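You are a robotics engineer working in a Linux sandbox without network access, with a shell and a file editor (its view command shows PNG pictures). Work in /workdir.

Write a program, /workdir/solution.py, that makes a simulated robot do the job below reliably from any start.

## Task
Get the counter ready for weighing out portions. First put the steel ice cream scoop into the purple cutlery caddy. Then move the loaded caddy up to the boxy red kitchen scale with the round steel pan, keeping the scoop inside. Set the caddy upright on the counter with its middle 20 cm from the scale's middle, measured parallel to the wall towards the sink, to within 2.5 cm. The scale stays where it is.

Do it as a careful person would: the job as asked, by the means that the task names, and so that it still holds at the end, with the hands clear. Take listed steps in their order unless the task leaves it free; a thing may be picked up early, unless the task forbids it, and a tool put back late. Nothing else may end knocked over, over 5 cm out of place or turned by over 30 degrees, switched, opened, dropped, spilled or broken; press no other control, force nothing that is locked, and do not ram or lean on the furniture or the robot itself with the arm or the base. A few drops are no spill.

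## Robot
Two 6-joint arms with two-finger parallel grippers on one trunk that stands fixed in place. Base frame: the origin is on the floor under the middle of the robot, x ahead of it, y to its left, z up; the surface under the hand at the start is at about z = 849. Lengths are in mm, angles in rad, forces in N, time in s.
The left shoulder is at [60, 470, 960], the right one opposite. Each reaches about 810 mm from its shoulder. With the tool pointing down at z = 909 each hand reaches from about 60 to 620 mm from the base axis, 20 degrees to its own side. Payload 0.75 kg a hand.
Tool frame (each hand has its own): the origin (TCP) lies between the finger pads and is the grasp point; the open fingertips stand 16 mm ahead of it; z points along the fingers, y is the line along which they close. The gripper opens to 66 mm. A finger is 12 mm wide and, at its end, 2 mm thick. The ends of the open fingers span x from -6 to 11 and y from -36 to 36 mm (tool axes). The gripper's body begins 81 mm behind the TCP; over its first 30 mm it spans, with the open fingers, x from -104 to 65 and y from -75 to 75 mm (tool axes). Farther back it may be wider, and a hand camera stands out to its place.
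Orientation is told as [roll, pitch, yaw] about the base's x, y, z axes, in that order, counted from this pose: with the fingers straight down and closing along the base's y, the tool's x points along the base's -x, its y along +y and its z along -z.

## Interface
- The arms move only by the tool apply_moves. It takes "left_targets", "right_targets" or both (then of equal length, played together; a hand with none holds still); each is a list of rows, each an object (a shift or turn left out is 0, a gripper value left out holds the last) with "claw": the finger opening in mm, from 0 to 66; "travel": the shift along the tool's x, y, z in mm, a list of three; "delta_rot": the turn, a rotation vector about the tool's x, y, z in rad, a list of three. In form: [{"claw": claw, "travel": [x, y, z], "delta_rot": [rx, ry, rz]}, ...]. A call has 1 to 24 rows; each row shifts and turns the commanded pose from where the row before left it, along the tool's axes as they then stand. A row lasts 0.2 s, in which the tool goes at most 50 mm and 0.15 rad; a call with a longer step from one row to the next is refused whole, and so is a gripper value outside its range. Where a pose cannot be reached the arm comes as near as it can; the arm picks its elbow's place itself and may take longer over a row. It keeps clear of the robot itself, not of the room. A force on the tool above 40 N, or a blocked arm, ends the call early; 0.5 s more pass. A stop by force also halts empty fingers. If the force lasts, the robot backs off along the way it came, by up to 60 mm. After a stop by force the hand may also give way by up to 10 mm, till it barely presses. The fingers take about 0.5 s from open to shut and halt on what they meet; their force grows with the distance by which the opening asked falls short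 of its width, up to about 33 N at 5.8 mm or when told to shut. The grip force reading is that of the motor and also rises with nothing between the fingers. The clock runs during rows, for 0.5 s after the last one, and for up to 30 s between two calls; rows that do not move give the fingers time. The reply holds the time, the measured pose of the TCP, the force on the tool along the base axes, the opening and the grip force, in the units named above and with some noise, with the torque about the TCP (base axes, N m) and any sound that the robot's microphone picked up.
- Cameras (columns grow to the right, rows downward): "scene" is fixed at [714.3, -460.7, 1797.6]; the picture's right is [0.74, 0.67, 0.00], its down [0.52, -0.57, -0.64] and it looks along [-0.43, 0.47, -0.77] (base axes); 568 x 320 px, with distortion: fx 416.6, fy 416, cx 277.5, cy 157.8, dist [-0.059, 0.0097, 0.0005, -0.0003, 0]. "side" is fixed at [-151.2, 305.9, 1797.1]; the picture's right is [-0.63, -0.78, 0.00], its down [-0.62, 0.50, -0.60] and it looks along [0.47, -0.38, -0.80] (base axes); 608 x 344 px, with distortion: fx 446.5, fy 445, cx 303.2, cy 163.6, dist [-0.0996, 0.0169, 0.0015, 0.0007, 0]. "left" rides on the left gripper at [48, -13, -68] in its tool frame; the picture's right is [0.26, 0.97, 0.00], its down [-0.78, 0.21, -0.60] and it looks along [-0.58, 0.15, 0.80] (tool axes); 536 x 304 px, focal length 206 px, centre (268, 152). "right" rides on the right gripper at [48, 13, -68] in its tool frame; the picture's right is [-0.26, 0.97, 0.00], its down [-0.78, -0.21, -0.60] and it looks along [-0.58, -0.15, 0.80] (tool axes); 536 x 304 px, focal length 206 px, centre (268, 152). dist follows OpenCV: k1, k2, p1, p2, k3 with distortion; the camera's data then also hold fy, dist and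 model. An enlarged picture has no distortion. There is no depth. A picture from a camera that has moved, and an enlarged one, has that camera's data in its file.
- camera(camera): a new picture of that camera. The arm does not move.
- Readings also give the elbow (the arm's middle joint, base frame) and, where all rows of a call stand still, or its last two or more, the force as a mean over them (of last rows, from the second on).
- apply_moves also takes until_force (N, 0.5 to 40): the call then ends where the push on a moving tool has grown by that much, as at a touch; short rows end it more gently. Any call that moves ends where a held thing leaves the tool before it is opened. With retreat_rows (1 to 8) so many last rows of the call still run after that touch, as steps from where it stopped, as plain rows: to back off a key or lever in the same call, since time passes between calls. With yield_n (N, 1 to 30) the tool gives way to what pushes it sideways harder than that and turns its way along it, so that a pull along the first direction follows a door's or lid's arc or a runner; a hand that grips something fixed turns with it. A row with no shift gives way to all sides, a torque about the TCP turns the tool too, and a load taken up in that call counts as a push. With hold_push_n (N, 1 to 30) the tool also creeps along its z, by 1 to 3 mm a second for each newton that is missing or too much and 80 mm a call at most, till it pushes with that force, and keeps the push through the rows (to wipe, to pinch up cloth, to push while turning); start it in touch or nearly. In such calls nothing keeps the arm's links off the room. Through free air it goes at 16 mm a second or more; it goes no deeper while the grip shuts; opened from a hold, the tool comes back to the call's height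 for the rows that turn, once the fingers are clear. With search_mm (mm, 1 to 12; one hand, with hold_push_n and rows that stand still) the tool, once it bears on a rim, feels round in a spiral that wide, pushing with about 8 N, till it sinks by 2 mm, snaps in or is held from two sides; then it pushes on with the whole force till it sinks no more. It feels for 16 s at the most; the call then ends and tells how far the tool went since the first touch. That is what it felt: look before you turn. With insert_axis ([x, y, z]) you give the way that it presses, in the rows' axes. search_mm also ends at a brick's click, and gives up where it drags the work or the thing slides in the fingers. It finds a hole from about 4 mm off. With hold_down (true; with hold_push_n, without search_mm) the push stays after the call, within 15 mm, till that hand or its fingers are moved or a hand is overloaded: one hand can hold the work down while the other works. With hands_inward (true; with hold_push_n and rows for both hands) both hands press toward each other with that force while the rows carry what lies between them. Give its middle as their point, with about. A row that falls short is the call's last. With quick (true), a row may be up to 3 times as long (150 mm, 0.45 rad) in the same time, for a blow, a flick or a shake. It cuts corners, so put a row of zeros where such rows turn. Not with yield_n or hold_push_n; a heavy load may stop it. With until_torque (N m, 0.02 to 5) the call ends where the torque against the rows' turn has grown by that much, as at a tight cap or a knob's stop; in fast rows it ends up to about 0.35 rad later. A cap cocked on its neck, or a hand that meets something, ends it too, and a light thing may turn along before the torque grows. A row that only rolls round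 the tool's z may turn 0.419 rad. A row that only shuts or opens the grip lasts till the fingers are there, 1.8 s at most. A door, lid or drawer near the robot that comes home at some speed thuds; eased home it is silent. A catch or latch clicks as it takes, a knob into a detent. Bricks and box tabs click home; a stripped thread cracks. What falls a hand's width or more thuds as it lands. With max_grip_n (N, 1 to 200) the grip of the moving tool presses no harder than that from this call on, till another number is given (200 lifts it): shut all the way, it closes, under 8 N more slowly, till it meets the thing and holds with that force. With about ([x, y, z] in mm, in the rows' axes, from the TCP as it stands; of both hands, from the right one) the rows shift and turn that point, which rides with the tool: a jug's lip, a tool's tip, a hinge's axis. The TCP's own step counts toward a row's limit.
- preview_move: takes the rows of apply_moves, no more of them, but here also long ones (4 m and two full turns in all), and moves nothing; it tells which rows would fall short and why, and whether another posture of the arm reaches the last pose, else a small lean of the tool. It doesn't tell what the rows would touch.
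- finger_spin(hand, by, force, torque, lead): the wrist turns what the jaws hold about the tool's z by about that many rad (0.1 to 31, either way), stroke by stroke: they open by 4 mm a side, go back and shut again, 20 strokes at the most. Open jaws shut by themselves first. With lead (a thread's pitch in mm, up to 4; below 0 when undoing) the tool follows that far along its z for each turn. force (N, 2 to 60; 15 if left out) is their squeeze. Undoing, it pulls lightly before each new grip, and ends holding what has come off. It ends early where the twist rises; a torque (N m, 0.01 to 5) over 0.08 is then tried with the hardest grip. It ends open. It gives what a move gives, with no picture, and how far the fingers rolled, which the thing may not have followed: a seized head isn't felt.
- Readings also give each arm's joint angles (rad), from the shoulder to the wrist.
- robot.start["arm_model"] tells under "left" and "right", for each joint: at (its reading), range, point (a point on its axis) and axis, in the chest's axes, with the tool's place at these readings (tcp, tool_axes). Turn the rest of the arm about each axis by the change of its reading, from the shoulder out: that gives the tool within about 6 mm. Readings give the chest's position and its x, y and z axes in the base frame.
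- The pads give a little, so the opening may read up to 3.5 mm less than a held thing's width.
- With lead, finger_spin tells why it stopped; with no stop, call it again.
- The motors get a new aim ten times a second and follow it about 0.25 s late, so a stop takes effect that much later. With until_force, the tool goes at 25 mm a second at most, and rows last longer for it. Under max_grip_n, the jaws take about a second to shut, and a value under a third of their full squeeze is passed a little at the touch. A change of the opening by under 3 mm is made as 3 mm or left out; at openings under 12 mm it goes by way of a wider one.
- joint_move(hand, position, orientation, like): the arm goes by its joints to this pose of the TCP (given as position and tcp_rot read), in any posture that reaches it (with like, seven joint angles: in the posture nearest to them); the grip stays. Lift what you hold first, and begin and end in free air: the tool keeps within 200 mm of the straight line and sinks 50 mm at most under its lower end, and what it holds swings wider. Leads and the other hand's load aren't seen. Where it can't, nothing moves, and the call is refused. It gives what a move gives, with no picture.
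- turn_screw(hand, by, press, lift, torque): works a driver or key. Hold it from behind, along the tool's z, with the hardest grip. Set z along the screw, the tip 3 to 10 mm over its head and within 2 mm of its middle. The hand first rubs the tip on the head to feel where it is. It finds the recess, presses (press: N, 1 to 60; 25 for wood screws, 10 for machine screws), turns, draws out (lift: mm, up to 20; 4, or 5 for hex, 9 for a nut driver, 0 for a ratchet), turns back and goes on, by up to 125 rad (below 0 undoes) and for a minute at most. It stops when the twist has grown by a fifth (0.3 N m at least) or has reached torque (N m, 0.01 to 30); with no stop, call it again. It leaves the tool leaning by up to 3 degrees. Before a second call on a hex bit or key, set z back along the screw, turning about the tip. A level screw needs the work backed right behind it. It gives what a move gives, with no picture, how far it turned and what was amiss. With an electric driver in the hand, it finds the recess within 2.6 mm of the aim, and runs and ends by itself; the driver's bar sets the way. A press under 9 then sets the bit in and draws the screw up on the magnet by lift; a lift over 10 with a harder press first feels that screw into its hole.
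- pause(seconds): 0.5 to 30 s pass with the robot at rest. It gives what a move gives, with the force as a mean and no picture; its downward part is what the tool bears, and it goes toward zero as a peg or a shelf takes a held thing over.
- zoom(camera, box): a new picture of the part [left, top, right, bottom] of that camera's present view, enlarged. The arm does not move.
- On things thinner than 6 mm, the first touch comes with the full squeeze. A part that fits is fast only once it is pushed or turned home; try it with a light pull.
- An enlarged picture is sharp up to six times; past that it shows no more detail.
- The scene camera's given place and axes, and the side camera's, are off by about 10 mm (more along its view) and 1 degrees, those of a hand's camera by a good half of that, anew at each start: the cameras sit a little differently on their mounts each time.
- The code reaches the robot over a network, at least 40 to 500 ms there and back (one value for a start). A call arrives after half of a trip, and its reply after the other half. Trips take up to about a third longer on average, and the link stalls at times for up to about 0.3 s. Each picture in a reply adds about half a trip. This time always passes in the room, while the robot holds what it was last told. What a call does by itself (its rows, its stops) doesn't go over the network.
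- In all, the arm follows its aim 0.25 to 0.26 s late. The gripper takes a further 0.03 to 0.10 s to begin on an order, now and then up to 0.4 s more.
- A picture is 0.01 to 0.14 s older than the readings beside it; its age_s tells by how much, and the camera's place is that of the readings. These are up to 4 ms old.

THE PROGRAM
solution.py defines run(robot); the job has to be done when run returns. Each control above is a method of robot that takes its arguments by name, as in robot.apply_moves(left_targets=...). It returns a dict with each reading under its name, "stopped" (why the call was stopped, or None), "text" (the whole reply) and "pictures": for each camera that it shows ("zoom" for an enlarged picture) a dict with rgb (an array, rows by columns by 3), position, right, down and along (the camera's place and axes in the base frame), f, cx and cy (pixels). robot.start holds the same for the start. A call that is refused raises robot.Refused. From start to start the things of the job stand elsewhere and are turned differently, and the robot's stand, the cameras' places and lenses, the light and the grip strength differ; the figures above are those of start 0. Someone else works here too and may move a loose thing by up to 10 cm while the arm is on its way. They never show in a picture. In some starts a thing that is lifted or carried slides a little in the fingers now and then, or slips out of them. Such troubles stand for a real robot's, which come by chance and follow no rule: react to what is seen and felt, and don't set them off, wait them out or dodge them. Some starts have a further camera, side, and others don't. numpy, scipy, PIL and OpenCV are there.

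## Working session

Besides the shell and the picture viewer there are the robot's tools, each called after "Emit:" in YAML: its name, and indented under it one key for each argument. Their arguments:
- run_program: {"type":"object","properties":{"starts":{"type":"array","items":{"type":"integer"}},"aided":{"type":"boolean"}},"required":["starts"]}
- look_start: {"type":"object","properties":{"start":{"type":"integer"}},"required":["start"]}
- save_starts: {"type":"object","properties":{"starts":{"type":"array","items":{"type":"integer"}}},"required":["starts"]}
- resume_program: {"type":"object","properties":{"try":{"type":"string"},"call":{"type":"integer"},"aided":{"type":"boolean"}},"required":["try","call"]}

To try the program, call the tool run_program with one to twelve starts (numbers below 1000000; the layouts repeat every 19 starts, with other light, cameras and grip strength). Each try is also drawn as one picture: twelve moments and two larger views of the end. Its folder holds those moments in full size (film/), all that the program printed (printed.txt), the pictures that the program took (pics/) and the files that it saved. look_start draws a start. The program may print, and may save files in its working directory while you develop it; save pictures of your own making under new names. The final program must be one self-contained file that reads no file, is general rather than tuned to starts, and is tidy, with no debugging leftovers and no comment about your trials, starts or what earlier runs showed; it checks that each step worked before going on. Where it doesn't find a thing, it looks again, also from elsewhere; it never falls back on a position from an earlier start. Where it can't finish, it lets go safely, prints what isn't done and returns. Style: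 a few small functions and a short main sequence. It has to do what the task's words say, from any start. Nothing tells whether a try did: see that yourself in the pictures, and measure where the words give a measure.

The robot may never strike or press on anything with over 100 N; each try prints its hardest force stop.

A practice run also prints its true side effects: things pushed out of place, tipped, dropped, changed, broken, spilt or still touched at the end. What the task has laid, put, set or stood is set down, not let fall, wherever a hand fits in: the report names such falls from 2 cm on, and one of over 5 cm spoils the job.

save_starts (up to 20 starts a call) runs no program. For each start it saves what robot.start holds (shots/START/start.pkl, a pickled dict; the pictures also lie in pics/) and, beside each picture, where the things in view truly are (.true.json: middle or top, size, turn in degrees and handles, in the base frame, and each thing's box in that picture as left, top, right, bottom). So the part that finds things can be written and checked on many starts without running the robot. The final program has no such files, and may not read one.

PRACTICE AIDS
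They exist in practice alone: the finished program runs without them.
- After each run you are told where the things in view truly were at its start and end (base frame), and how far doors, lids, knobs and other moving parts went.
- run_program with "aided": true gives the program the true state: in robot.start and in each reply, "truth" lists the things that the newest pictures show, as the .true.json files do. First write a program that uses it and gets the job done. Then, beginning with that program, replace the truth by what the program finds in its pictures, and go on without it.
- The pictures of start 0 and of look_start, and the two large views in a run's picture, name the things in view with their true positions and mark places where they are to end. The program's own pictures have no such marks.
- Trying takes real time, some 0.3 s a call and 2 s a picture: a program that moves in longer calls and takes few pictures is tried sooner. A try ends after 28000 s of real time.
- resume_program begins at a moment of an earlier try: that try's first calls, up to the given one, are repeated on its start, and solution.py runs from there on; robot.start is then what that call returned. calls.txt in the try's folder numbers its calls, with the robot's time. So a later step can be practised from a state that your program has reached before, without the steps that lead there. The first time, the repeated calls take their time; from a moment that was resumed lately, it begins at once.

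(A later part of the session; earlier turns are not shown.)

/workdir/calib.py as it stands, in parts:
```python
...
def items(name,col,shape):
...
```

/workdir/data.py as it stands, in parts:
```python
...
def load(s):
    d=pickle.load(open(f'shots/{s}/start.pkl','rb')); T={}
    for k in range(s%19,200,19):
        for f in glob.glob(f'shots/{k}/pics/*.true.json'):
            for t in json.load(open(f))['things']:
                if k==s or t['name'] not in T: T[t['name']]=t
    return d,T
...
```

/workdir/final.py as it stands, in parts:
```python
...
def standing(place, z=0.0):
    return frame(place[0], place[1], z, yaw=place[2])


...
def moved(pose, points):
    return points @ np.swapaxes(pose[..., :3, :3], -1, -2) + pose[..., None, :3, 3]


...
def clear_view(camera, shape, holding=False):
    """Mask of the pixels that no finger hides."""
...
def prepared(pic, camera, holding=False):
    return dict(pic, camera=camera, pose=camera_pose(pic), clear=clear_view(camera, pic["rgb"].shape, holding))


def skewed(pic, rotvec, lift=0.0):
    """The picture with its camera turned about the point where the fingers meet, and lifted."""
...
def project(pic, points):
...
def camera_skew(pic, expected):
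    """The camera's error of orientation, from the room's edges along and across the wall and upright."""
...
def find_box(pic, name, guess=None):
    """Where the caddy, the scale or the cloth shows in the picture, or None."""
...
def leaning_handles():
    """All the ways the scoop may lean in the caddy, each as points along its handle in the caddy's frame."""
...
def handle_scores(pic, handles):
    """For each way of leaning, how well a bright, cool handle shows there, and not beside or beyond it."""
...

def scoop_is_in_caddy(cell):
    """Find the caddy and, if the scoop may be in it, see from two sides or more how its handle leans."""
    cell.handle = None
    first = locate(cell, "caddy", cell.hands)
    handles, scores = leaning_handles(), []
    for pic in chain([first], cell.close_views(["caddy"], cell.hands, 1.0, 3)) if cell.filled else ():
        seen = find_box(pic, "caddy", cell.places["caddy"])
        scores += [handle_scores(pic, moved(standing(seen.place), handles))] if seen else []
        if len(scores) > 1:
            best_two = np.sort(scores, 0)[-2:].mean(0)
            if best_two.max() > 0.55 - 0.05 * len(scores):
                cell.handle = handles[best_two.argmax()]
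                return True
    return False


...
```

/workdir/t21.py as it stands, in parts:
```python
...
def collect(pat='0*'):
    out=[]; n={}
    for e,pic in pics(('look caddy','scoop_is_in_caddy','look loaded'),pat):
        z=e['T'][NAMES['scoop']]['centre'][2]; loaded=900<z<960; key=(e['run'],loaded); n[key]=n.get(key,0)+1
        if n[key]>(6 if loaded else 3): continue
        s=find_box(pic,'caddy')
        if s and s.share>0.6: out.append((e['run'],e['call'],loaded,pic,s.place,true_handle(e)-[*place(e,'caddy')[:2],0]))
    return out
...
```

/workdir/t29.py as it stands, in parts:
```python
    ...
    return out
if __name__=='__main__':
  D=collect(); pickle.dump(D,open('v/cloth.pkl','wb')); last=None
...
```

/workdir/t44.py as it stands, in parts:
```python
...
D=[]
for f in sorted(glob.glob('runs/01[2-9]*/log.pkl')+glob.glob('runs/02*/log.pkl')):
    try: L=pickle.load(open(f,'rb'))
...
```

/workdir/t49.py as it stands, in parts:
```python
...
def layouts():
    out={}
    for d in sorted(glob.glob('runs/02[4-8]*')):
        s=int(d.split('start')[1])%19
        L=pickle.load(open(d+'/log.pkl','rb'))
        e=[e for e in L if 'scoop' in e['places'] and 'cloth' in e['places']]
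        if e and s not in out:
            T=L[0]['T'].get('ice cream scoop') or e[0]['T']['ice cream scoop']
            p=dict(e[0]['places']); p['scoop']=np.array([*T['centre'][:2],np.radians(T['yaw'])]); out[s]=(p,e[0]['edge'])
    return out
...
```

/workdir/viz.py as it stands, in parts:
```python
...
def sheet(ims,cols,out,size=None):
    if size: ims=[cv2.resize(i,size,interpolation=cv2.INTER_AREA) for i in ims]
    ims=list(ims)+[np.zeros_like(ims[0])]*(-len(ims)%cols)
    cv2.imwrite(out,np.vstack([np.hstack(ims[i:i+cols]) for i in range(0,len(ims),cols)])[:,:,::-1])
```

Emit:
run_program:
  starts: [406,413,425,432,404,410,415,401,403,407,414,405]

```text
start 406: the program ran to its end; ended at 231 s after 156 calls; force stops 0; side effects: none; picture: runs/035_start406/film.png
truly, at the start (base frame, mm): ice cream scoop middle [481.0, 211.0, 862.0], turned 112.0 degrees; purple cutlery caddy middle [428.0, -43.0, 915.0], turned 0.0 degrees; scale pan middle [621.0, -339.0, 1047.0], slid to -0.0 (shut -2.0, open 16.0)
truly, at the end (base frame, mm): ice cream scoop middle [622.0, -122.0, 924.0], turned -48.0 degrees; purple cutlery caddy middle [621.0, -125.0, 915.0], turned -22.0 degrees; tiled counter top [590.0, -550.0, 850.0], turned 0.0 degrees; drainer cover middle [589.0, 528.0, 1071.0], turned to -0.0 degrees (shut 0.0, open 112.0); scale pan middle [621.0, -339.0, 1047.0], slid to -0.0 (shut -2.0, open 16.0); blue dish cloth middle [639.0, 518.0, 1112.0], its own corners [[509.0, 378.0, 1038.0], [795.0, 378.0, 1127.0], [795.0, 655.0, 1125.0], [510.0, 654.0, 1042.0]], 86% lying open
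truly, parts that move: scale pan slides from -2 (shut) to 16 (open) mm: -0 at the start, -0 to -0 on the way, -0 at the end; drainer cover turns from 0 (shut) to 112 (open) degrees: -0 at the start, -0 to -0 on the way, -0 at the end
Done: the scoop is in the caddy, and the caddy stands by the scale.

start 413: the program ran to its end; ended at 261 s after 151 calls; force stops 0; side effects: none; picture: runs/035_start413/film.png
truly, at the start (base frame, mm): ice cream scoop middle [516.0, 155.0, 862.0], turned -30.0 degrees; purple cutlery caddy middle [487.0, -181.0, 915.0], turned 0.0 degrees; drainer cover middle [589.0, 528.0, 1071.0], turned to -0.0 degrees (shut 0.0, open 112.0); blue dish cloth middle [639.0, 518.0, 1112.0], its own corners [[509.0, 378.0, 1038.0], [795.0, 378.0, 1127.0], [795.0, 655.0, 1125.0], [510.0, 654.0, 1042.0]], 86% lying open; scale pan middle [592.0, -329.0, 1047.0], slid to -0.0 (shut -2.0, open 16.0); dial scale middle [592.0, -333.0, 934.0], turned 0.0 degrees
truly, at the end (base frame, mm): ice cream scoop middle [597.0, -113.0, 924.0], turned -28.0 degrees; purple cutlery caddy middle [596.0, -117.0, 915.0], turned -3.0 degrees; tiled counter top [590.0, -550.0, 850.0], turned 0.0 degrees; scale pan middle [592.0, -329.0, 1047.0], slid to -0.0 (shut -2.0, open 16.0); drainer cover middle [589.0, 528.0, 1071.0], turned to -0.0 degrees (shut 0.0, open 112.0); blue dish cloth middle [639.0, 518.0, 1112.0], its own corners [[509.0, 378.0, 1038.0], [795.0, 378.0, 1127.0], [795.0, 655.0, 1125.0], [510.0, 654.0, 1042.0]], 86% lying open; dial scale middle [592.0, -333.0, 934.0], turned 0.0 degrees
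truly, parts that move: drainer cover turns from 0 (shut) to 112 (open) degrees: -0 at the start, -0 to -0 on the way, -0 at the end; scale pan slides from -2 (shut) to 16 (open) mm: -0 at the start, -0 to -0 on the way, -0 at the end
Done: the scoop is in the caddy, and the caddy stands by the scale.

start 425: the program ran to its end; ended at 373 s after 206 calls; force stops 0; side effects: none; picture: runs/035_start425/film.png
truly, at the start (base frame, mm): ice cream scoop middle [481.0, 211.0, 862.0], turned 112.0 degrees; purple cutlery caddy middle [428.0, -43.0, 915.0], turned 0.0 degrees; scale pan middle [621.0, -339.0, 1047.0], slid to -0.0 (shut -2.0, open 16.0)
truly, at the end (base frame, mm): ice cream scoop middle [620.0, -131.0, 924.0], turned -44.0 degrees; purple cutlery caddy middle [619.0, -134.0, 915.0], turned -18.0 degrees; tiled counter top [590.0, -550.0, 850.0], turned 0.0 degrees; drainer cover middle [589.0, 528.0, 1071.0], turned to -0.0 degrees (shut 0.0, open 112.0); scale pan middle [621.0, -339.0, 1047.0], slid to -0.0 (shut -2.0, open 16.0); blue dish cloth middle [639.0, 518.0, 1112.0], its own corners [[509.0, 378.0, 1038.0], [795.0, 378.0, 1127.0], [795.0, 655.0, 1125.0], [510.0, 654.0, 1042.0]], 86% lying open
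truly, parts that move: scale pan slides from -2 (shut) to 16 (open) mm: -0 at the start, -0 to -0 on the way, -0 at the end; drainer cover turns from 0 (shut) to 112 (open) degrees: -0 at the start, -0 to -0 on the way, -0 at the end
Trying again: stopped in row 6 (left hand): the held thing left the tool; the commanded pose is now the measured one
Trying again: the scoop no longer lies where it was seen
Done: the scoop is in the caddy, and the caddy stands by the scale.

start 432: the program ran to its end; ended at 205 s after 123 calls; force stops 0; side effects: none; picture: runs/035_start432/film.png
truly, at the start (base frame, mm): ice cream scoop middle [516.0, 155.0, 862.0], turned -30.0 degrees; purple cutlery caddy middle [487.0, -181.0, 915.0], turned 0.0 degrees; scale pan middle [592.0, -329.0, 1047.0], slid to -0.0 (shut -2.0, open 16.0); dial scale middle [592.0, -333.0, 934.0], turned 0.0 degrees
truly, at the end (base frame, mm): ice cream scoop middle [594.0, -116.0, 926.0], turned -30.0 degrees; purple cutlery caddy middle [594.0, -124.0, 915.0], turned -6.0 degrees; tiled counter top [590.0, -550.0, 850.0], turned 0.0 degrees; scale pan middle [592.0, -329.0, 1047.0], slid to -0.0 (shut -2.0, open 16.0); drainer cover middle [589.0, 528.0, 1071.0], turned to -0.0 degrees (shut 0.0, open 112.0); blue dish cloth middle [639.0, 518.0, 1112.0], its own corners [[509.0, 378.0, 1038.0], [795.0, 378.0, 1127.0], [795.0, 655.0, 1125.0], [510.0, 654.0, 1042.0]], 86% lying open; dial scale middle [592.0, -333.0, 934.0], turned 0.0 degrees
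truly, parts that move: scale pan slides from -2 (shut) to 16 (open) mm: -0 at the start, -0 to -0 on the way, -0 at the end; drainer cover turns from 0 (shut) to 112 (open) degrees: -0 at the start, -0 to -0 on the way, -0 at the end
Done: the scoop is in the caddy, and the caddy stands by the scale.

start 404: the program ran to its end; ended at 1311 s after 722 calls; force stops 0; side effects: none; picture: runs/035_start404/film.png
truly, at the start (base frame, mm): ice cream scoop middle [481.0, 103.0, 862.0], turned 134.0 degrees; purple cutlery caddy middle [533.0, -169.0, 915.0], turned 0.0 degrees; tiled counter top [640.0, -550.0, 850.0], turned 0.0 degrees; drainer cover middle [639.0, 528.0, 1071.0], turned to -0.0 degrees (shut 0.0, open 112.0); scale pan middle [645.0, -337.0, 1047.0], slid to -0.0 (shut -2.0, open 16.0); blue dish cloth middle [689.0, 518.0, 1112.0], its own corners [[559.0, 378.0, 1038.0], [845.0, 378.0, 1127.0], [845.0, 655.0, 1125.0], [560.0, 654.0, 1042.0]], 86% lying open; dial scale middle [645.0, -341.0, 934.0], turned 0.0 degrees
truly, at the end (base frame, mm): ice cream scoop middle [632.0, -114.0, 934.0], turned -52.0 degrees; purple cutlery caddy middle [642.0, -133.0, 915.0], turned -24.0 degrees; tiled counter top [640.0, -550.0, 850.0], turned 0.0 degrees; scale pan middle [645.0, -337.0, 1047.0], slid to -0.0 (shut -2.0, open 16.0); drainer cover middle [639.0, 528.0, 1071.0], turned to -0.0 degrees (shut 0.0, open 112.0)
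truly, parts that move: drainer cover turns from 0 (shut) to 112 (open) degrees: -0 at the start, -0 to -0 on the way, -0 at the end; scale pan slides from -2 (shut) to 16 (open) mm: -0 at the start, -0 to -0 on the way, -0 at the end; hot water pot switch turns from -10 (shut) to 10 (open) degrees: -10 at the start, -10 to -10 on the way, -10 at the end; scale needle turns from 0 (shut) to 350 (open) degrees: 0 at the start, 0 to 0 on the way, 0 at the end; hot water pot lid turns from 0 (shut) to 80 (open) degrees: -0 at the start, -0 to -0 on the way, -0 at the end; hot water pump plate slides from 0 (shut) to 22 (open) mm: -0 at the start, -0 to -0 on the way, -0 at the end
Trying again: the fingers didn't get down to the scoop
Trying again: the scoop no longer lies where it was seen
Trying again: the scoop no longer lies where it was seen
Trying again: the scoop can't be brought to the caddy from where it lies
Trying again: the scoop can't be brought to the caddy from where it lies
Trying again: the scoop can't be brought to the caddy from where it lies
Trying again: the scoop can't be brought to the caddy from where it lies
Trying again: the scoop can't be brought to the caddy from where it lies
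Trying again: the scoop can't be brought to the caddy from where it lies
Trying again: the scoop can't be brought to the caddy from where it lies
Trying again: the scoop can't be brought to the caddy from where it lies
Trying again: the scoop can't be brought to the caddy from where it lies
Trying again: the scoop can't be brought to the caddy from where it lies
Trying again: the scoop can't be brought to the caddy from where it lies
Trying again: the scoop can't be brought to the caddy from where it lies
Trying again: the scoop can't be brought to the caddy from where it lies
Trying again: the scoop can't be brought to the caddy from where it lies
Trying again: the scoop can't be brought to the caddy from where it lies
Trying again: the scoop can't be brought to the caddy from where it lies
Trying again: the scoop can't be brought to the caddy from where it lies
Trying again: the scoop can't be brought to the caddy from where it lies
Trying again: the scoop can't be brought to the caddy from where it lies
Trying again: the scoop can't be brought to the caddy from where it lies
Trying again: the scoop can't be brought to the caddy from where it lies
Trying again: the scoop can't be brought to the caddy from where it lies
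Trying again: the scoop can't be brought to the caddy from where it lies
Trying again: the scoop can't be brought to the caddy from where it lies
Not done: the scoop wasn't seen in the caddy, and the caddy wasn't set by the scale.

start 410: the program ran to its end; ended at 232 s after 156 calls; force stops 0; side effects: none; picture: runs/035_start410/film.png
truly, at the start (base frame, mm): ice cream scoop middle [497.0, 236.0, 862.0], turned -39.0 degrees; purple cutlery caddy middle [419.0, -120.0, 915.0], turned 0.0 degrees; drainer cover middle [589.0, 528.0, 1071.0], turned to -0.0 degrees (shut 0.0, open 112.0); blue dish cloth middle [639.0, 518.0, 1112.0], its own corners [[509.0, 378.0, 1038.0], [795.0, 378.0, 1127.0], [795.0, 655.0, 1125.0], [510.0, 654.0, 1042.0]], 86% lying open
truly, at the end (base frame, mm): ice cream scoop middle [643.0, -148.0, 923.0], turned 47.0 degrees; purple cutlery caddy middle [642.0, -144.0, 915.0], turned 19.0 degrees; tiled counter top [590.0, -550.0, 850.0], turned 0.0 degrees; drainer cover middle [589.0, 528.0, 1071.0], turned to -0.0 degrees (shut 0.0, open 112.0); scale pan middle [639.0, -350.0, 1047.0], slid to -0.0 (shut -2.0, open 16.0); blue dish cloth middle [639.0, 518.0, 1112.0], its own corners [[509.0, 378.0, 1038.0], [795.0, 378.0, 1127.0], [795.0, 655.0, 1125.0], [510.0, 654.0, 1042.0]], 86% lying open
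truly, parts that move: drainer cover turns from 0 (shut) to 112 (open) degrees: -0 at the start, -0 to -0 on the way, -0 at the end; scale pan slides from -2 (shut) to 16 (open) mm: -0 at the start, -0 to -0 on the way, -0 at the end; scale needle turns from 0 (shut) to 350 (open) degrees: 0 at the start, 0 to 0 on the way, 0 at the end
Trying again: the fingers didn't close on the scoop's handle
Done: the scoop is in the caddy, and the caddy stands by the scale.

start 415: the program ran to its end; ended at 283 s after 186 calls; force stops 0; side effects: none; picture: runs/035_start415/film.png
truly, at the start (base frame, mm): ice cream scoop middle [474.0, 124.0, 862.0], turned -164.0 degrees; purple cutlery caddy middle [457.0, -33.0, 915.0], turned 0.0 degrees; drainer cover middle [639.0, 528.0, 1071.0], turned to -0.0 degrees (shut 0.0, open 112.0); blue dish cloth middle [689.0, 518.0, 1112.0], its own corners [[559.0, 378.0, 1038.0], [845.0, 378.0, 1127.0], [845.0, 655.0, 1125.0], [560.0, 654.0, 1042.0]], 86% lying open
truly, at the end (base frame, mm): ice cream scoop middle [689.0, -340.0, 925.0], turned -45.0 degrees; purple cutlery caddy middle [687.0, -346.0, 915.0], turned -23.0 degrees; tiled counter top [640.0, -550.0, 850.0], turned 0.0 degrees; drainer cover middle [639.0, 528.0, 1071.0], turned to -0.0 degrees (shut 0.0, open 112.0)
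truly, parts that move: drainer cover turns from 0 (shut) to 112 (open) degrees: -0 at the start, -0 to -0 on the way, -0 at the end; scale pan slides from -2 (shut) to 16 (open) mm: -0 at the start, -0 to -0 on the way, -0 at the end
Trying again: the fingers didn't close on the scoop's handle
Done: the scoop is in the caddy, and the caddy stands by the scale.

start 401: the program ran to its end; ended at 300 s after 178 calls; force stops 0; side effects: none; picture: runs/035_start401/film.png
truly, at the start (base frame, mm): ice cream scoop middle [566.0, 213.0, 862.0], turned -79.0 degrees; purple cutlery caddy middle [555.0, -14.0, 915.0], turned 0.0 degrees; drainer cover middle [589.0, 528.0, 1071.0], turned to -0.0 degrees (shut 0.0, open 112.0); blue dish cloth middle [639.0, 518.0, 1112.0], its own corners [[509.0, 378.0, 1038.0], [795.0, 378.0, 1127.0], [795.0, 655.0, 1125.0], [510.0, 654.0, 1042.0]], 86% lying open
truly, at the end (base frame, mm): ice cream scoop middle [564.0, -379.0, 924.0], turned -75.0 degrees; purple cutlery caddy middle [563.0, -381.0, 915.0], turned -46.0 degrees; tiled counter top [590.0, -550.0, 850.0], turned 0.0 degrees; drainer cover middle [589.0, 528.0, 1071.0], turned to -0.0 degrees (shut 0.0, open 112.0); scale pan middle [572.0, -577.0, 1047.0], slid to -0.0 (shut -2.0, open 16.0); blue dish cloth middle [639.0, 518.0, 1112.0], its own corners [[509.0, 378.0, 1038.0], [795.0, 378.0, 1127.0], [795.0, 655.0, 1125.0], [510.0, 654.0, 1042.0]], 86% lying open
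truly, parts that move: drainer cover turns from 0 (shut) to 112 (open) degrees: -0 at the start, -0 to -0 on the way, -0 at the end; scale pan slides from -2 (shut) to 16 (open) mm: -0 at the start, -0 to -0 on the way, -0 at the end; hot water pot lid turns from 0 (shut) to 80 (open) degrees: -0 at the start, -0 to -0 on the way, -0 at the end; hot water pump plate slides from 0 (shut) to 22 (open) mm: -0 at the start, -0 to -0 on the way, -0 at the end; scale needle turns from 0 (shut) to 350 (open) degrees: 0 at the start, 0 to 0 on the way, 0 at the end
Done: the scoop is in the caddy, and the caddy stands by the scale.

start 403: the program ran to its end; ended at 293 s after 191 calls; force stops 0; side effects: none; picture: runs/035_start403/film.png
truly, at the start (base frame, mm): ice cream scoop middle [619.0, 123.0, 862.0], turned 145.0 degrees; purple cutlery caddy middle [598.0, -142.0, 915.0], turned 0.0 degrees; tiled counter top [640.0, -600.0, 850.0], turned 0.0 degrees; drainer cover middle [639.0, 478.0, 1071.0], turned to -0.0 degrees (shut 0.0, open 112.0); scale pan middle [542.0, -442.0, 1047.0], slid to -0.0 (shut -2.0, open 16.0); blue dish cloth middle [689.0, 468.0, 1112.0], its own corners [[559.0, 328.0, 1038.0], [845.0, 328.0, 1127.0], [845.0, 605.0, 1125.0], [560.0, 604.0, 1042.0]], 86% lying open; dial scale middle [542.0, -446.0, 934.0], turned 0.0 degrees
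truly, at the end (base frame, mm): ice cream scoop middle [546.0, -228.0, 924.0], turned -41.0 degrees; purple cutlery caddy middle [545.0, -231.0, 915.0], turned -16.0 degrees; tiled counter top [640.0, -600.0, 850.0], turned 0.0 degrees; scale pan middle [542.0, -442.0, 1047.0], slid to -0.0 (shut -2.0, open 16.0); dial scale middle [542.0, -446.0, 934.0], turned 0.0 degrees; drainer cover middle [639.0, 478.0, 1071.0], turned to -0.0 degrees (shut 0.0, open 112.0)
truly, parts that move: drainer cover turns from 0 (shut) to 112 (open) degrees: -0 at the start, -0 to -0 on the way, -0 at the end; scale pan slides from -2 (shut) to 16 (open) mm: -0 at the start, -0 to -0 on the way, -0 at the end
Done: the scoop is in the caddy, and the caddy stands by the scale.

start 407: the program ran to its end; ended at 372 s after 229 calls; force stops 0; side effects: none; picture: runs/035_start407/film.png
truly, at the start (base frame, mm): ice cream scoop middle [575.0, 197.0, 862.0], turned -117.0 degrees; purple cutlery caddy middle [551.0, -187.0, 915.0], turned 0.0 degrees; drainer cover middle [639.0, 528.0, 1071.0], turned to -0.0 degrees (shut 0.0, open 112.0); blue dish cloth middle [689.0, 518.0, 1112.0], its own corners [[559.0, 378.0, 1038.0], [845.0, 378.0, 1127.0], [845.0, 655.0, 1125.0], [560.0, 654.0, 1042.0]], 86% lying open; scale pan middle [572.0, -486.0, 1047.0], slid to -0.0 (shut -2.0, open 16.0)
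truly, at the end (base frame, mm): ice cream scoop middle [570.0, -280.0, 927.0], turned -35.0 degrees; purple cutlery caddy middle [567.0, -293.0, 915.0], turned -21.0 degrees; scale pan middle [572.0, -486.0, 1047.0], slid to -0.0 (shut -2.0, open 16.0); dial scale middle [572.0, -490.0, 934.0], turned 0.0 degrees; drainer cover middle [639.0, 528.0, 1071.0], turned to -0.0 degrees (shut 0.0, open 112.0)
truly, parts that move: drainer cover turns from 0 (shut) to 112 (open) degrees: -0 at the start, -0 to -0 on the way, -0 at the end; scale pan slides from -2 (shut) to 16 (open) mm: -0 at the start, -0 to -0 on the way, -0 at the end
Trying again: stopped in row 11 (left hand): the held thing left the tool; the commanded pose is now the measured one
Trying again: the fingers didn't close on the scoop's handle
Done: the scoop is in the caddy, and the caddy stands by the scale.

start 414: the program ran to its end; ended at 317 s after 177 calls; force stops 0; side effects: none; picture: runs/035_start414/film.png
truly, at the start (base frame, mm): ice cream scoop middle [596.0, 120.0, 862.0], turned 125.0 degrees; purple cutlery caddy middle [464.0, -151.0, 915.0], turned 0.0 degrees; tiled counter top [590.0, -550.0, 850.0], turned 0.0 degrees; drainer cover middle [589.0, 528.0, 1071.0], turned to -0.0 degrees (shut 0.0, open 112.0); blue dish cloth middle [639.0, 518.0, 1112.0], its own corners [[509.0, 378.0, 1038.0], [795.0, 378.0, 1127.0], [795.0, 655.0, 1125.0], [510.0, 654.0, 1042.0]], 86% lying open; scale pan middle [455.0, -543.0, 1047.0], slid to -0.0 (shut -2.0, open 16.0); dial scale middle [455.0, -547.0, 934.0], turned 0.0 degrees
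truly, at the end (base frame, mm): ice cream scoop middle [452.0, -337.0, 924.0], turned -31.0 degrees; purple cutlery caddy middle [452.0, -339.0, 915.0], turned -2.0 degrees; tiled counter top [590.0, -550.0, 850.0], turned 0.0 degrees; scale pan middle [455.0, -543.0, 1047.0], slid to -0.0 (shut -2.0, open 16.0); dial scale middle [455.0, -547.0, 934.0], turned 0.0 degrees; drainer cover middle [589.0, 528.0, 1071.0], turned to -0.0 degrees (shut 0.0, open 112.0); blue dish cloth middle [639.0, 518.0, 1112.0], its own corners [[509.0, 378.0, 1038.0], [795.0, 378.0, 1127.0], [795.0, 655.0, 1125.0], [510.0, 654.0, 1042.0]], 86% lying open
truly, parts that move: drainer cover turns from 0 (shut) to 112 (open) degrees: -0 at the start, -0 to -0 on the way, -0 at the end; scale pan slides from -2 (shut) to 16 (open) mm: -0 at the start, -0 to -0 on the way, -0 at the end; scale needle turns from 0 (shut) to 350 (open) degrees: 0 at the start, 0 to 0 on the way, 0 at the end
Trying again: the scoop no longer lies where it was seen
Done: the scoop is in the caddy, and the caddy stands by the scale.

start 405: the program ran to its end; ended at 308 s after 206 calls; force stops 0; side effects: none; picture: runs/035_start405/film.png
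truly, at the start (base frame, mm): ice cream scoop middle [413.0, 169.0, 862.0], turned 83.0 degrees; purple cutlery caddy middle [552.0, 62.0, 915.0], turned 0.0 degrees; tiled counter top [590.0, -550.0, 850.0], turned 0.0 degrees; scale pan middle [471.0, -333.0, 1047.0], slid to -0.0 (shut -2.0, open 16.0); dial scale middle [471.0, -337.0, 934.0], turned 0.0 degrees
truly, at the end (base frame, mm): ice cream scoop middle [480.0, -130.0, 924.0], turned -105.0 degrees; purple cutlery caddy middle [478.0, -131.0, 915.0], turned -79.0 degrees; tiled counter top [590.0, -550.0, 850.0], turned 0.0 degrees; scale pan middle [471.0, -333.0, 1047.0], slid to -0.0 (shut -2.0, open 16.0); dial scale middle [471.0, -337.0, 934.0], turned 0.0 degrees; drainer cover middle [589.0, 528.0, 1071.0], turned to -0.0 degrees (shut 0.0, open 112.0); blue dish cloth middle [639.0, 518.0, 1112.0], its own corners [[509.0, 378.0, 1038.0], [795.0, 378.0, 1127.0], [795.0, 655.0, 1125.0], [510.0, 654.0, 1042.0]], 86% lying open
truly, parts that move: scale pan slides from -2 (shut) to 16 (open) mm: -0 at the start, -0 to -0 on the way, -0 at the end; drainer cover turns from 0 (shut) to 112 (open) degrees: -0 at the start, -0 to -0 on the way, -0 at the end; scale needle turns from 0 (shut) to 350 (open) degrees: 0 at the start, 0 to 0 on the way, 0 at the end
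Trying again: the scoop no longer lies where it was seen
Done: the scoop is in the caddy, and the caddy stands by the scale.
```

```bash
cd /workdir && cmp final.py solution.py && echo same; ls runs/035_start404/pics | grep png | head -75 | tr '\n' ' '; echo; grep camera runs/035_start404/calls.txt | head -60 | awk '{printf "%s:%s ",$1,$2}'; ls runs/035_start404/film; cat runs/035_start404/pics/000_right.json | head -c 700
```

```text
same
000_left.png 000_right.png 000_scene.png 000_side.png 006_left.png 007_right.png 008_scene.png 009_side.png 012_left.png 019_right.png 022_right.png 026_left.png 030_left.png 036_left.png 058_right.png 064_left.png 069_left.png 106_right.png 112_left.png 119_right.png 123_right.png 129_left.png 136_right.png 140_right.png 145_left.png 150_left.png 168_left.png 170_left.png 175_left.png 197_right.png 200_right.png 204_right.png 207_right.png 211_right.png 244_right.png 247_right.png 250_right.png 254_right.png 259_left.png 262_left.png 266_left.png 269_right.png 272_left.png 278_right.png 283_left.png 286_left.png 289_left.png 293_right.png 294_scene.png 297_left.png 300_side.png 303_right.png 308_left.png 312_left.png 317_right.png 320_right.png 324_right.png 327_right.png 330_left.png 333_left.png 337_right.png 338_scene.png 341_left.png 344_side.png 347_right.png 352_left.png 356_left.png 361_right.png 364_right.png 369_left.png 375_right.png 378_right.png 381_right.png 384_right.png 388_right.png 
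5:7.4 6:8.0 7:8.6 8:9.2 11:13.4 16:21.3 19:25.0 22:29.2 25:34.4 30:41.7 47:69.8 52:78.7 56:85.0 85:137.0 90:145.4 96:158.4 99:163.2 104:172.3 110:185.6 113:190.4 118:199.3 122:209.0 138:235.5 140:237.0 144:241.0 164:275.2 167:278.9 170:282.9 173:287.2 177:293.4 207:335.9 210:339.9 213:343.3 216:346.9 221:355.4 224:360.3 227:366.0 230:371.7 233:377.4 238:388.3 243:397.4 246:402.2 249:407.8 252:413.4 253:414.0 256:418.8 259:423.6 262:427.9 267:435.9 270:441.6 275:450.4 278:456.4 281:463.6 284:469.6 287:475.9 290:481.4 293:486.9 294:487.4 297:492.1 300:496.8 00_0s.png
01_45s.png
02_93s.png
03_151s.png
04_238s.png
05_366s.png
06_543s.png
07_674s.png
08_792s.png
09_934s.png
10_1086s.png
11_1311s.png
{"position": [238.7, -195.1, 1236.8], "right": [0.2543, 0.9671, -0.0081], "down": [0.7807, -0.2004, 0.592], "along": [0.5709, -0.1569, -0.8059], "f": 205.7, "cx": 268.0, "cy": 152.0, "age_s": 0.09}
```

View /workdir/runs/035_start404/film.png

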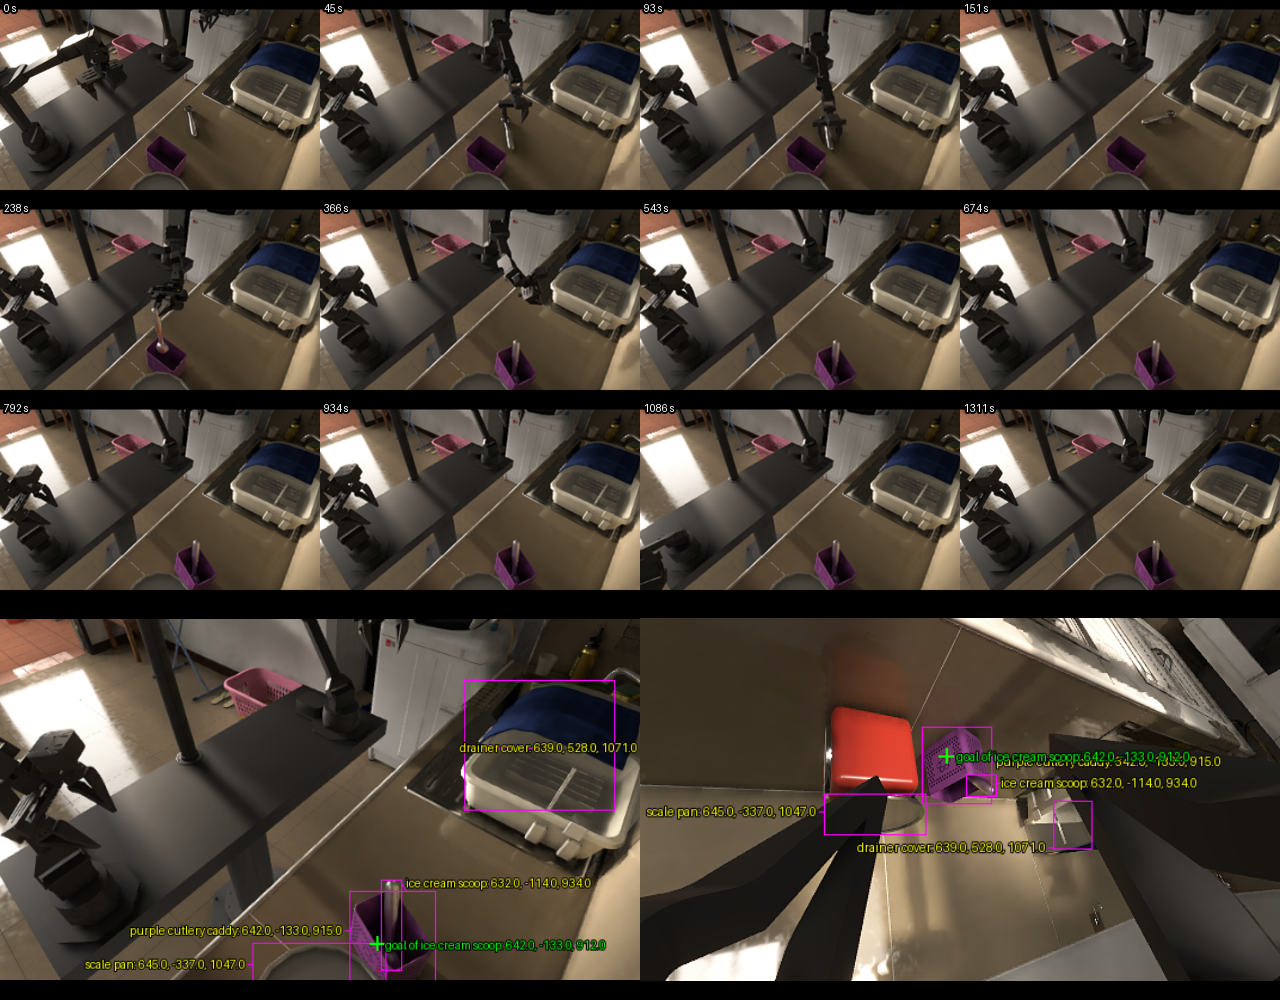

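```bash
cd /workdir && cat > t53.py <<'E'
import sys,json,glob,cv2,numpy as np
from viz import sheet
d=sys.argv[1]; ims=[]
for n in sys.argv[3].split(','):
    f=glob.glob(f'runs/{d}/pics/{n}_*.png')[0]; im=cv2.resize(cv2.imread(f)[...,::-1].copy(),(536,304)); cv2.putText(im,f.split('/')[-1],(5,298),0,0.5,(255,255,0),1); ims.append(im)
sheet(ims,int(sys.argv[2]),'v/a.png')
E
python3 t53.py 035_start404 3 197,200,244,247,250,254,259,262,266,272,283,289
```

```text
(no output)
```

View /workdir/v/a.png

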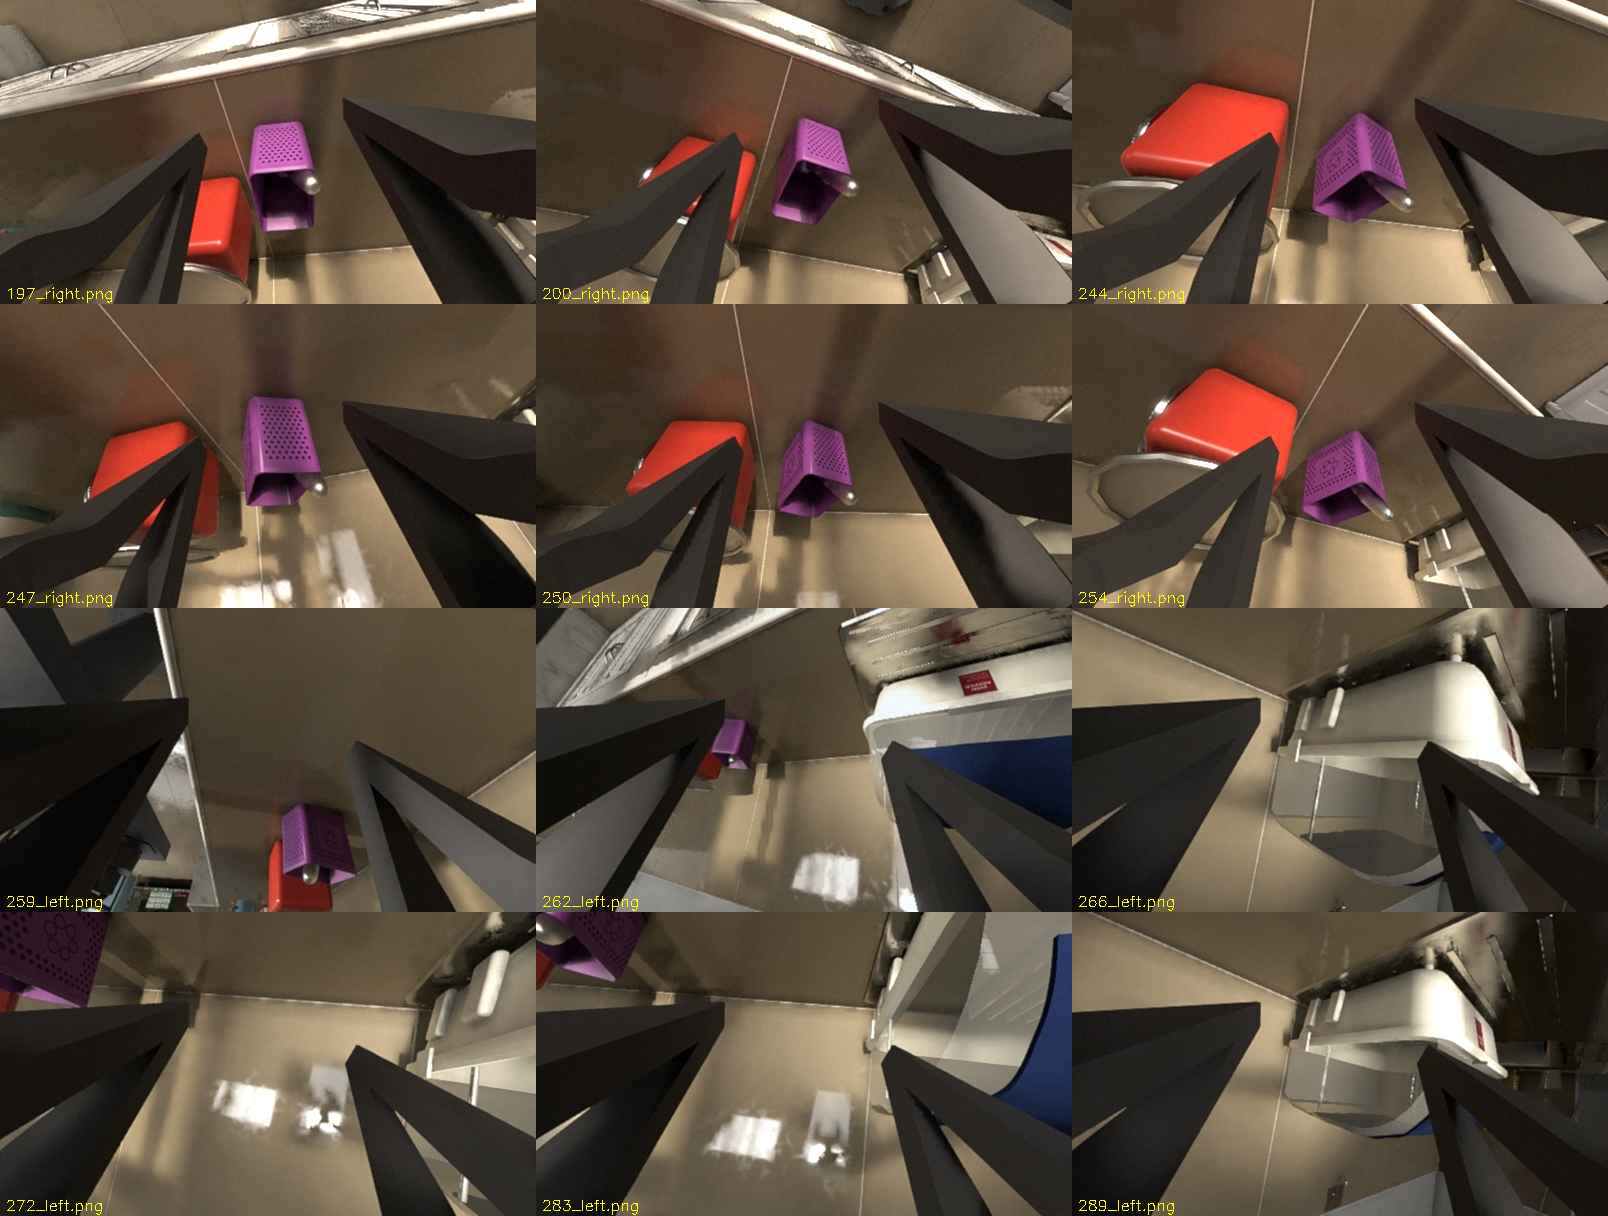

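```bash
cd /workdir && cat > t54.py <<'E'
# collect labelled caddy pictures
import pickle,glob,json,numpy as np,cv2
from final import *
out=[]
for d in sorted(glob.glob('runs/01[3-9]*')+glob.glob('runs/02*')):
    try: L=pickle.load(open(d+'/log.pkl','rb'))
    except Exception: continue
    g=0; last=None
    for e in L:
        T=e['T']; s,c=T.get('ice cream scoop'),T.get('purple cutlery caddy')
        use=e['tag'] in('look caddy','scoop_is_in_caddy') and e['side'] in('left','right') and e.get('width',0)>40 and s and c and 'handles' in s
        if not use: last=None; continue
        if e['tag']=='look caddy' or last is None: g+=1
        last=1
        if c.get('tilt',0)>5: continue
        rel=np.subtract(s['centre'],c['centre']); inside=np.hypot(*rel[:2])<50 and 900<s['centre'][2]<950
        if not inside and s['centre'][2]>880: continue
        pic=skewed(prepared(e['pic'],e['side']),e['skew']); seen=find_box(pic,'caddy',np.array([*c['centre'][:2],np.radians(c['yaw'])])) or find_box(pic,'caddy')
        if not seen or seen.share<0.6: continue
        m=np.array(s['centre'],float); u=np.array(s['handles'][0])-m; tip=m+84*u/np.linalg.norm(u)
        tip=moved(np.linalg.inv(standing([*c['centre'][:2],np.radians(c['yaw'])])),tip[None])[0]
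        pic.pop('clear'); out.append(dict(run=d[5:],g=g,call=e['call'],pic=pic,place=seen.place,inside=inside,tip=tip))
for g,ns in((1,(197,200)),(2,(244,247,250,254))):
    for n in ns:
        f=f'runs/035_start404/pics/{n}_right'; p={k:np.array(v) if isinstance(v,list) else v for k,v in json.load(open(f+'.json')).items()}; p['rgb']=cv2.imread(f+'.png')[...,::-1].copy()
        pic=prepared(p,'right'); pic=skewed(pic,camera_skew(pic,np.zeros(3))); seen=find_box(pic,'caddy'); pic.pop('clear'); print(n,seen.place,seen.cost)
        out.append(dict(run='035_start404',g=g,call=n,pic=pic,place=seen.place,inside=True,tip=np.array([-66,40,1005.])))
pickle.dump(out,open('incaddy.pkl','wb')); print(len(out),sum(o['inside'] for o in out))
E
time python3 t54.py
```

```text
197 [ 5.20788411e+02 -1.58475520e+02 -7.63671891e-02] 12.940113685426372
200 [ 5.24943184e+02 -1.60911194e+02 -5.32143028e-02] 13.046255499672288
244 [ 6.39457563e+02 -1.28704862e+02 -4.26124701e-01] 10.46953917536727
247 [ 6.41208113e+02 -1.16168353e+02 -3.78256779e-01] 10.459704941516328
250 [ 6.37137817e+02 -1.22916044e+02 -4.08255600e-01] 9.70823104201582
254 [ 6.40143830e+02 -1.30142737e+02 -4.09703196e-01] 9.077193712840774
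818 444
real	0m22.197s
user	0m19.408s
sys	0m2.616s
```

```bash
cd /workdir && cat > t55.py <<'E'
import pickle,numpy as np,cv2,sys
from final import *
import final
D=pickle.load(open('incaddy.pkl','rb'))
for o in D: o['pic']['clear']=clear_view(o['pic']['camera'],o['pic']['rgb'].shape)
H=leaning_handles()
def evaluate(fn,show=True):
    G={}
    for o in D:
        o['s']=fn(o['pic'],o['place']); G.setdefault((o['run'],o['g']),[]).append(o)
    pos=np.array([o['s'].max() for o in D if o['inside']]); neg=np.array([o['s'].max() for o in D if not o['inside']])
    q=[0,1,5,25,50]; print('single pos',np.round(np.percentile(pos,q),2),'neg',np.round(np.percentile(neg,[50,75,95,99,100]),2))
    P,N,E=[],[],[]
    for k,os in G.items():
        if len(os)>1 and os[0]['inside']:
            b=np.sort([o['s'] for o in os],0)[-2:].mean(0); P.append((round(float(b.max()),2),len(os),k)); E.append(np.linalg.norm((H[b.argmax(),-1]-os[0]['tip'])[:2]))
    R={}
    for o in D:
        if not o['inside']: R.setdefault(o['run'],[]).append(o)
    for k,os in R.items():
        if len(os)>1: N.append((round(float(np.sort([o['s'] for o in os[:4]],0)[-2:].mean(0).max()),2),len(os[:4]),k))
    P.sort(); N.sort(reverse=True)
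    print('pairs pos',len(P),np.round(np.percentile([p[0] for p in P],q),2),'neg',len(N),np.round(np.percentile([p[0] for p in N],[50,75,95,99,100]),2),'tip err',np.round(np.percentile(E,[50,90,99,100])))
    if show: print(P[:6]); print(N[:6])
if __name__=='__main__':
    print(len(H)); evaluate(lambda pic,place:handle_scores(pic,moved(standing(place),H)))
    print([round(o['s'].max(),2) for o in D[-6:]])
    from viz import sheet
    def crop(o):
        c=project(o['pic'],np.array([[*o['place'][:2],950.]]))[0]; im=cv2.getRectSubPix(o['pic']['rgb'],(150,150),tuple(map(float,c))); im=cv2.resize(im,(200,200)); cv2.putText(im,f"{o['run'][1:3]}_{o['run'][9:]}:{o['call']} {o['s'].max():.2f}",(2,195),0,0.45,(255,255,0),1); return im
    pos=sorted([o for o in D if o['inside']],key=lambda o:o['s'].max()); neg=sorted([o for o in D if not o['inside']],key=lambda o:-o['s'].max())
    sheet([crop(o) for o in pos[:16]+neg[:16]],8,'v/a.png')
E
time python3 t55.py
```

```text
1170
single pos [0.12 0.23 0.42 0.6  0.77] neg [0.09 0.2  0.32 0.37 0.48]
pairs pos 212 [0.22 0.42 0.51 0.6  0.71] neg 81 [0.09 0.17 0.32 0.35 0.37] tip err [ 7. 12. 16. 35.]
[(0.22, 4, ('035_start404', 2)), (0.4, 3, ('028_start98', 2)), (0.42, 3, ('017_start21', 3)), (0.43, 2, ('028_start100', 5)), (0.44, 3, ('026_start82', 2)), (0.46, 2, ('019_start44', 2))]
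[(0.37, 2, '014_start15'), (0.34, 4, '028_start100'), (0.33, 4, '024_start72'), (0.32, 4, '025_start72'), (0.32, 4, '024_start57'), (0.32, 2, '026_start84')]
[np.float32(0.76), np.float32(0.44), np.float32(0.12), np.float32(0.17), np.float32(0.24), np.float32(0.23)]
real	0m17.408s
user	0m13.132s
sys	0m4.350s
```

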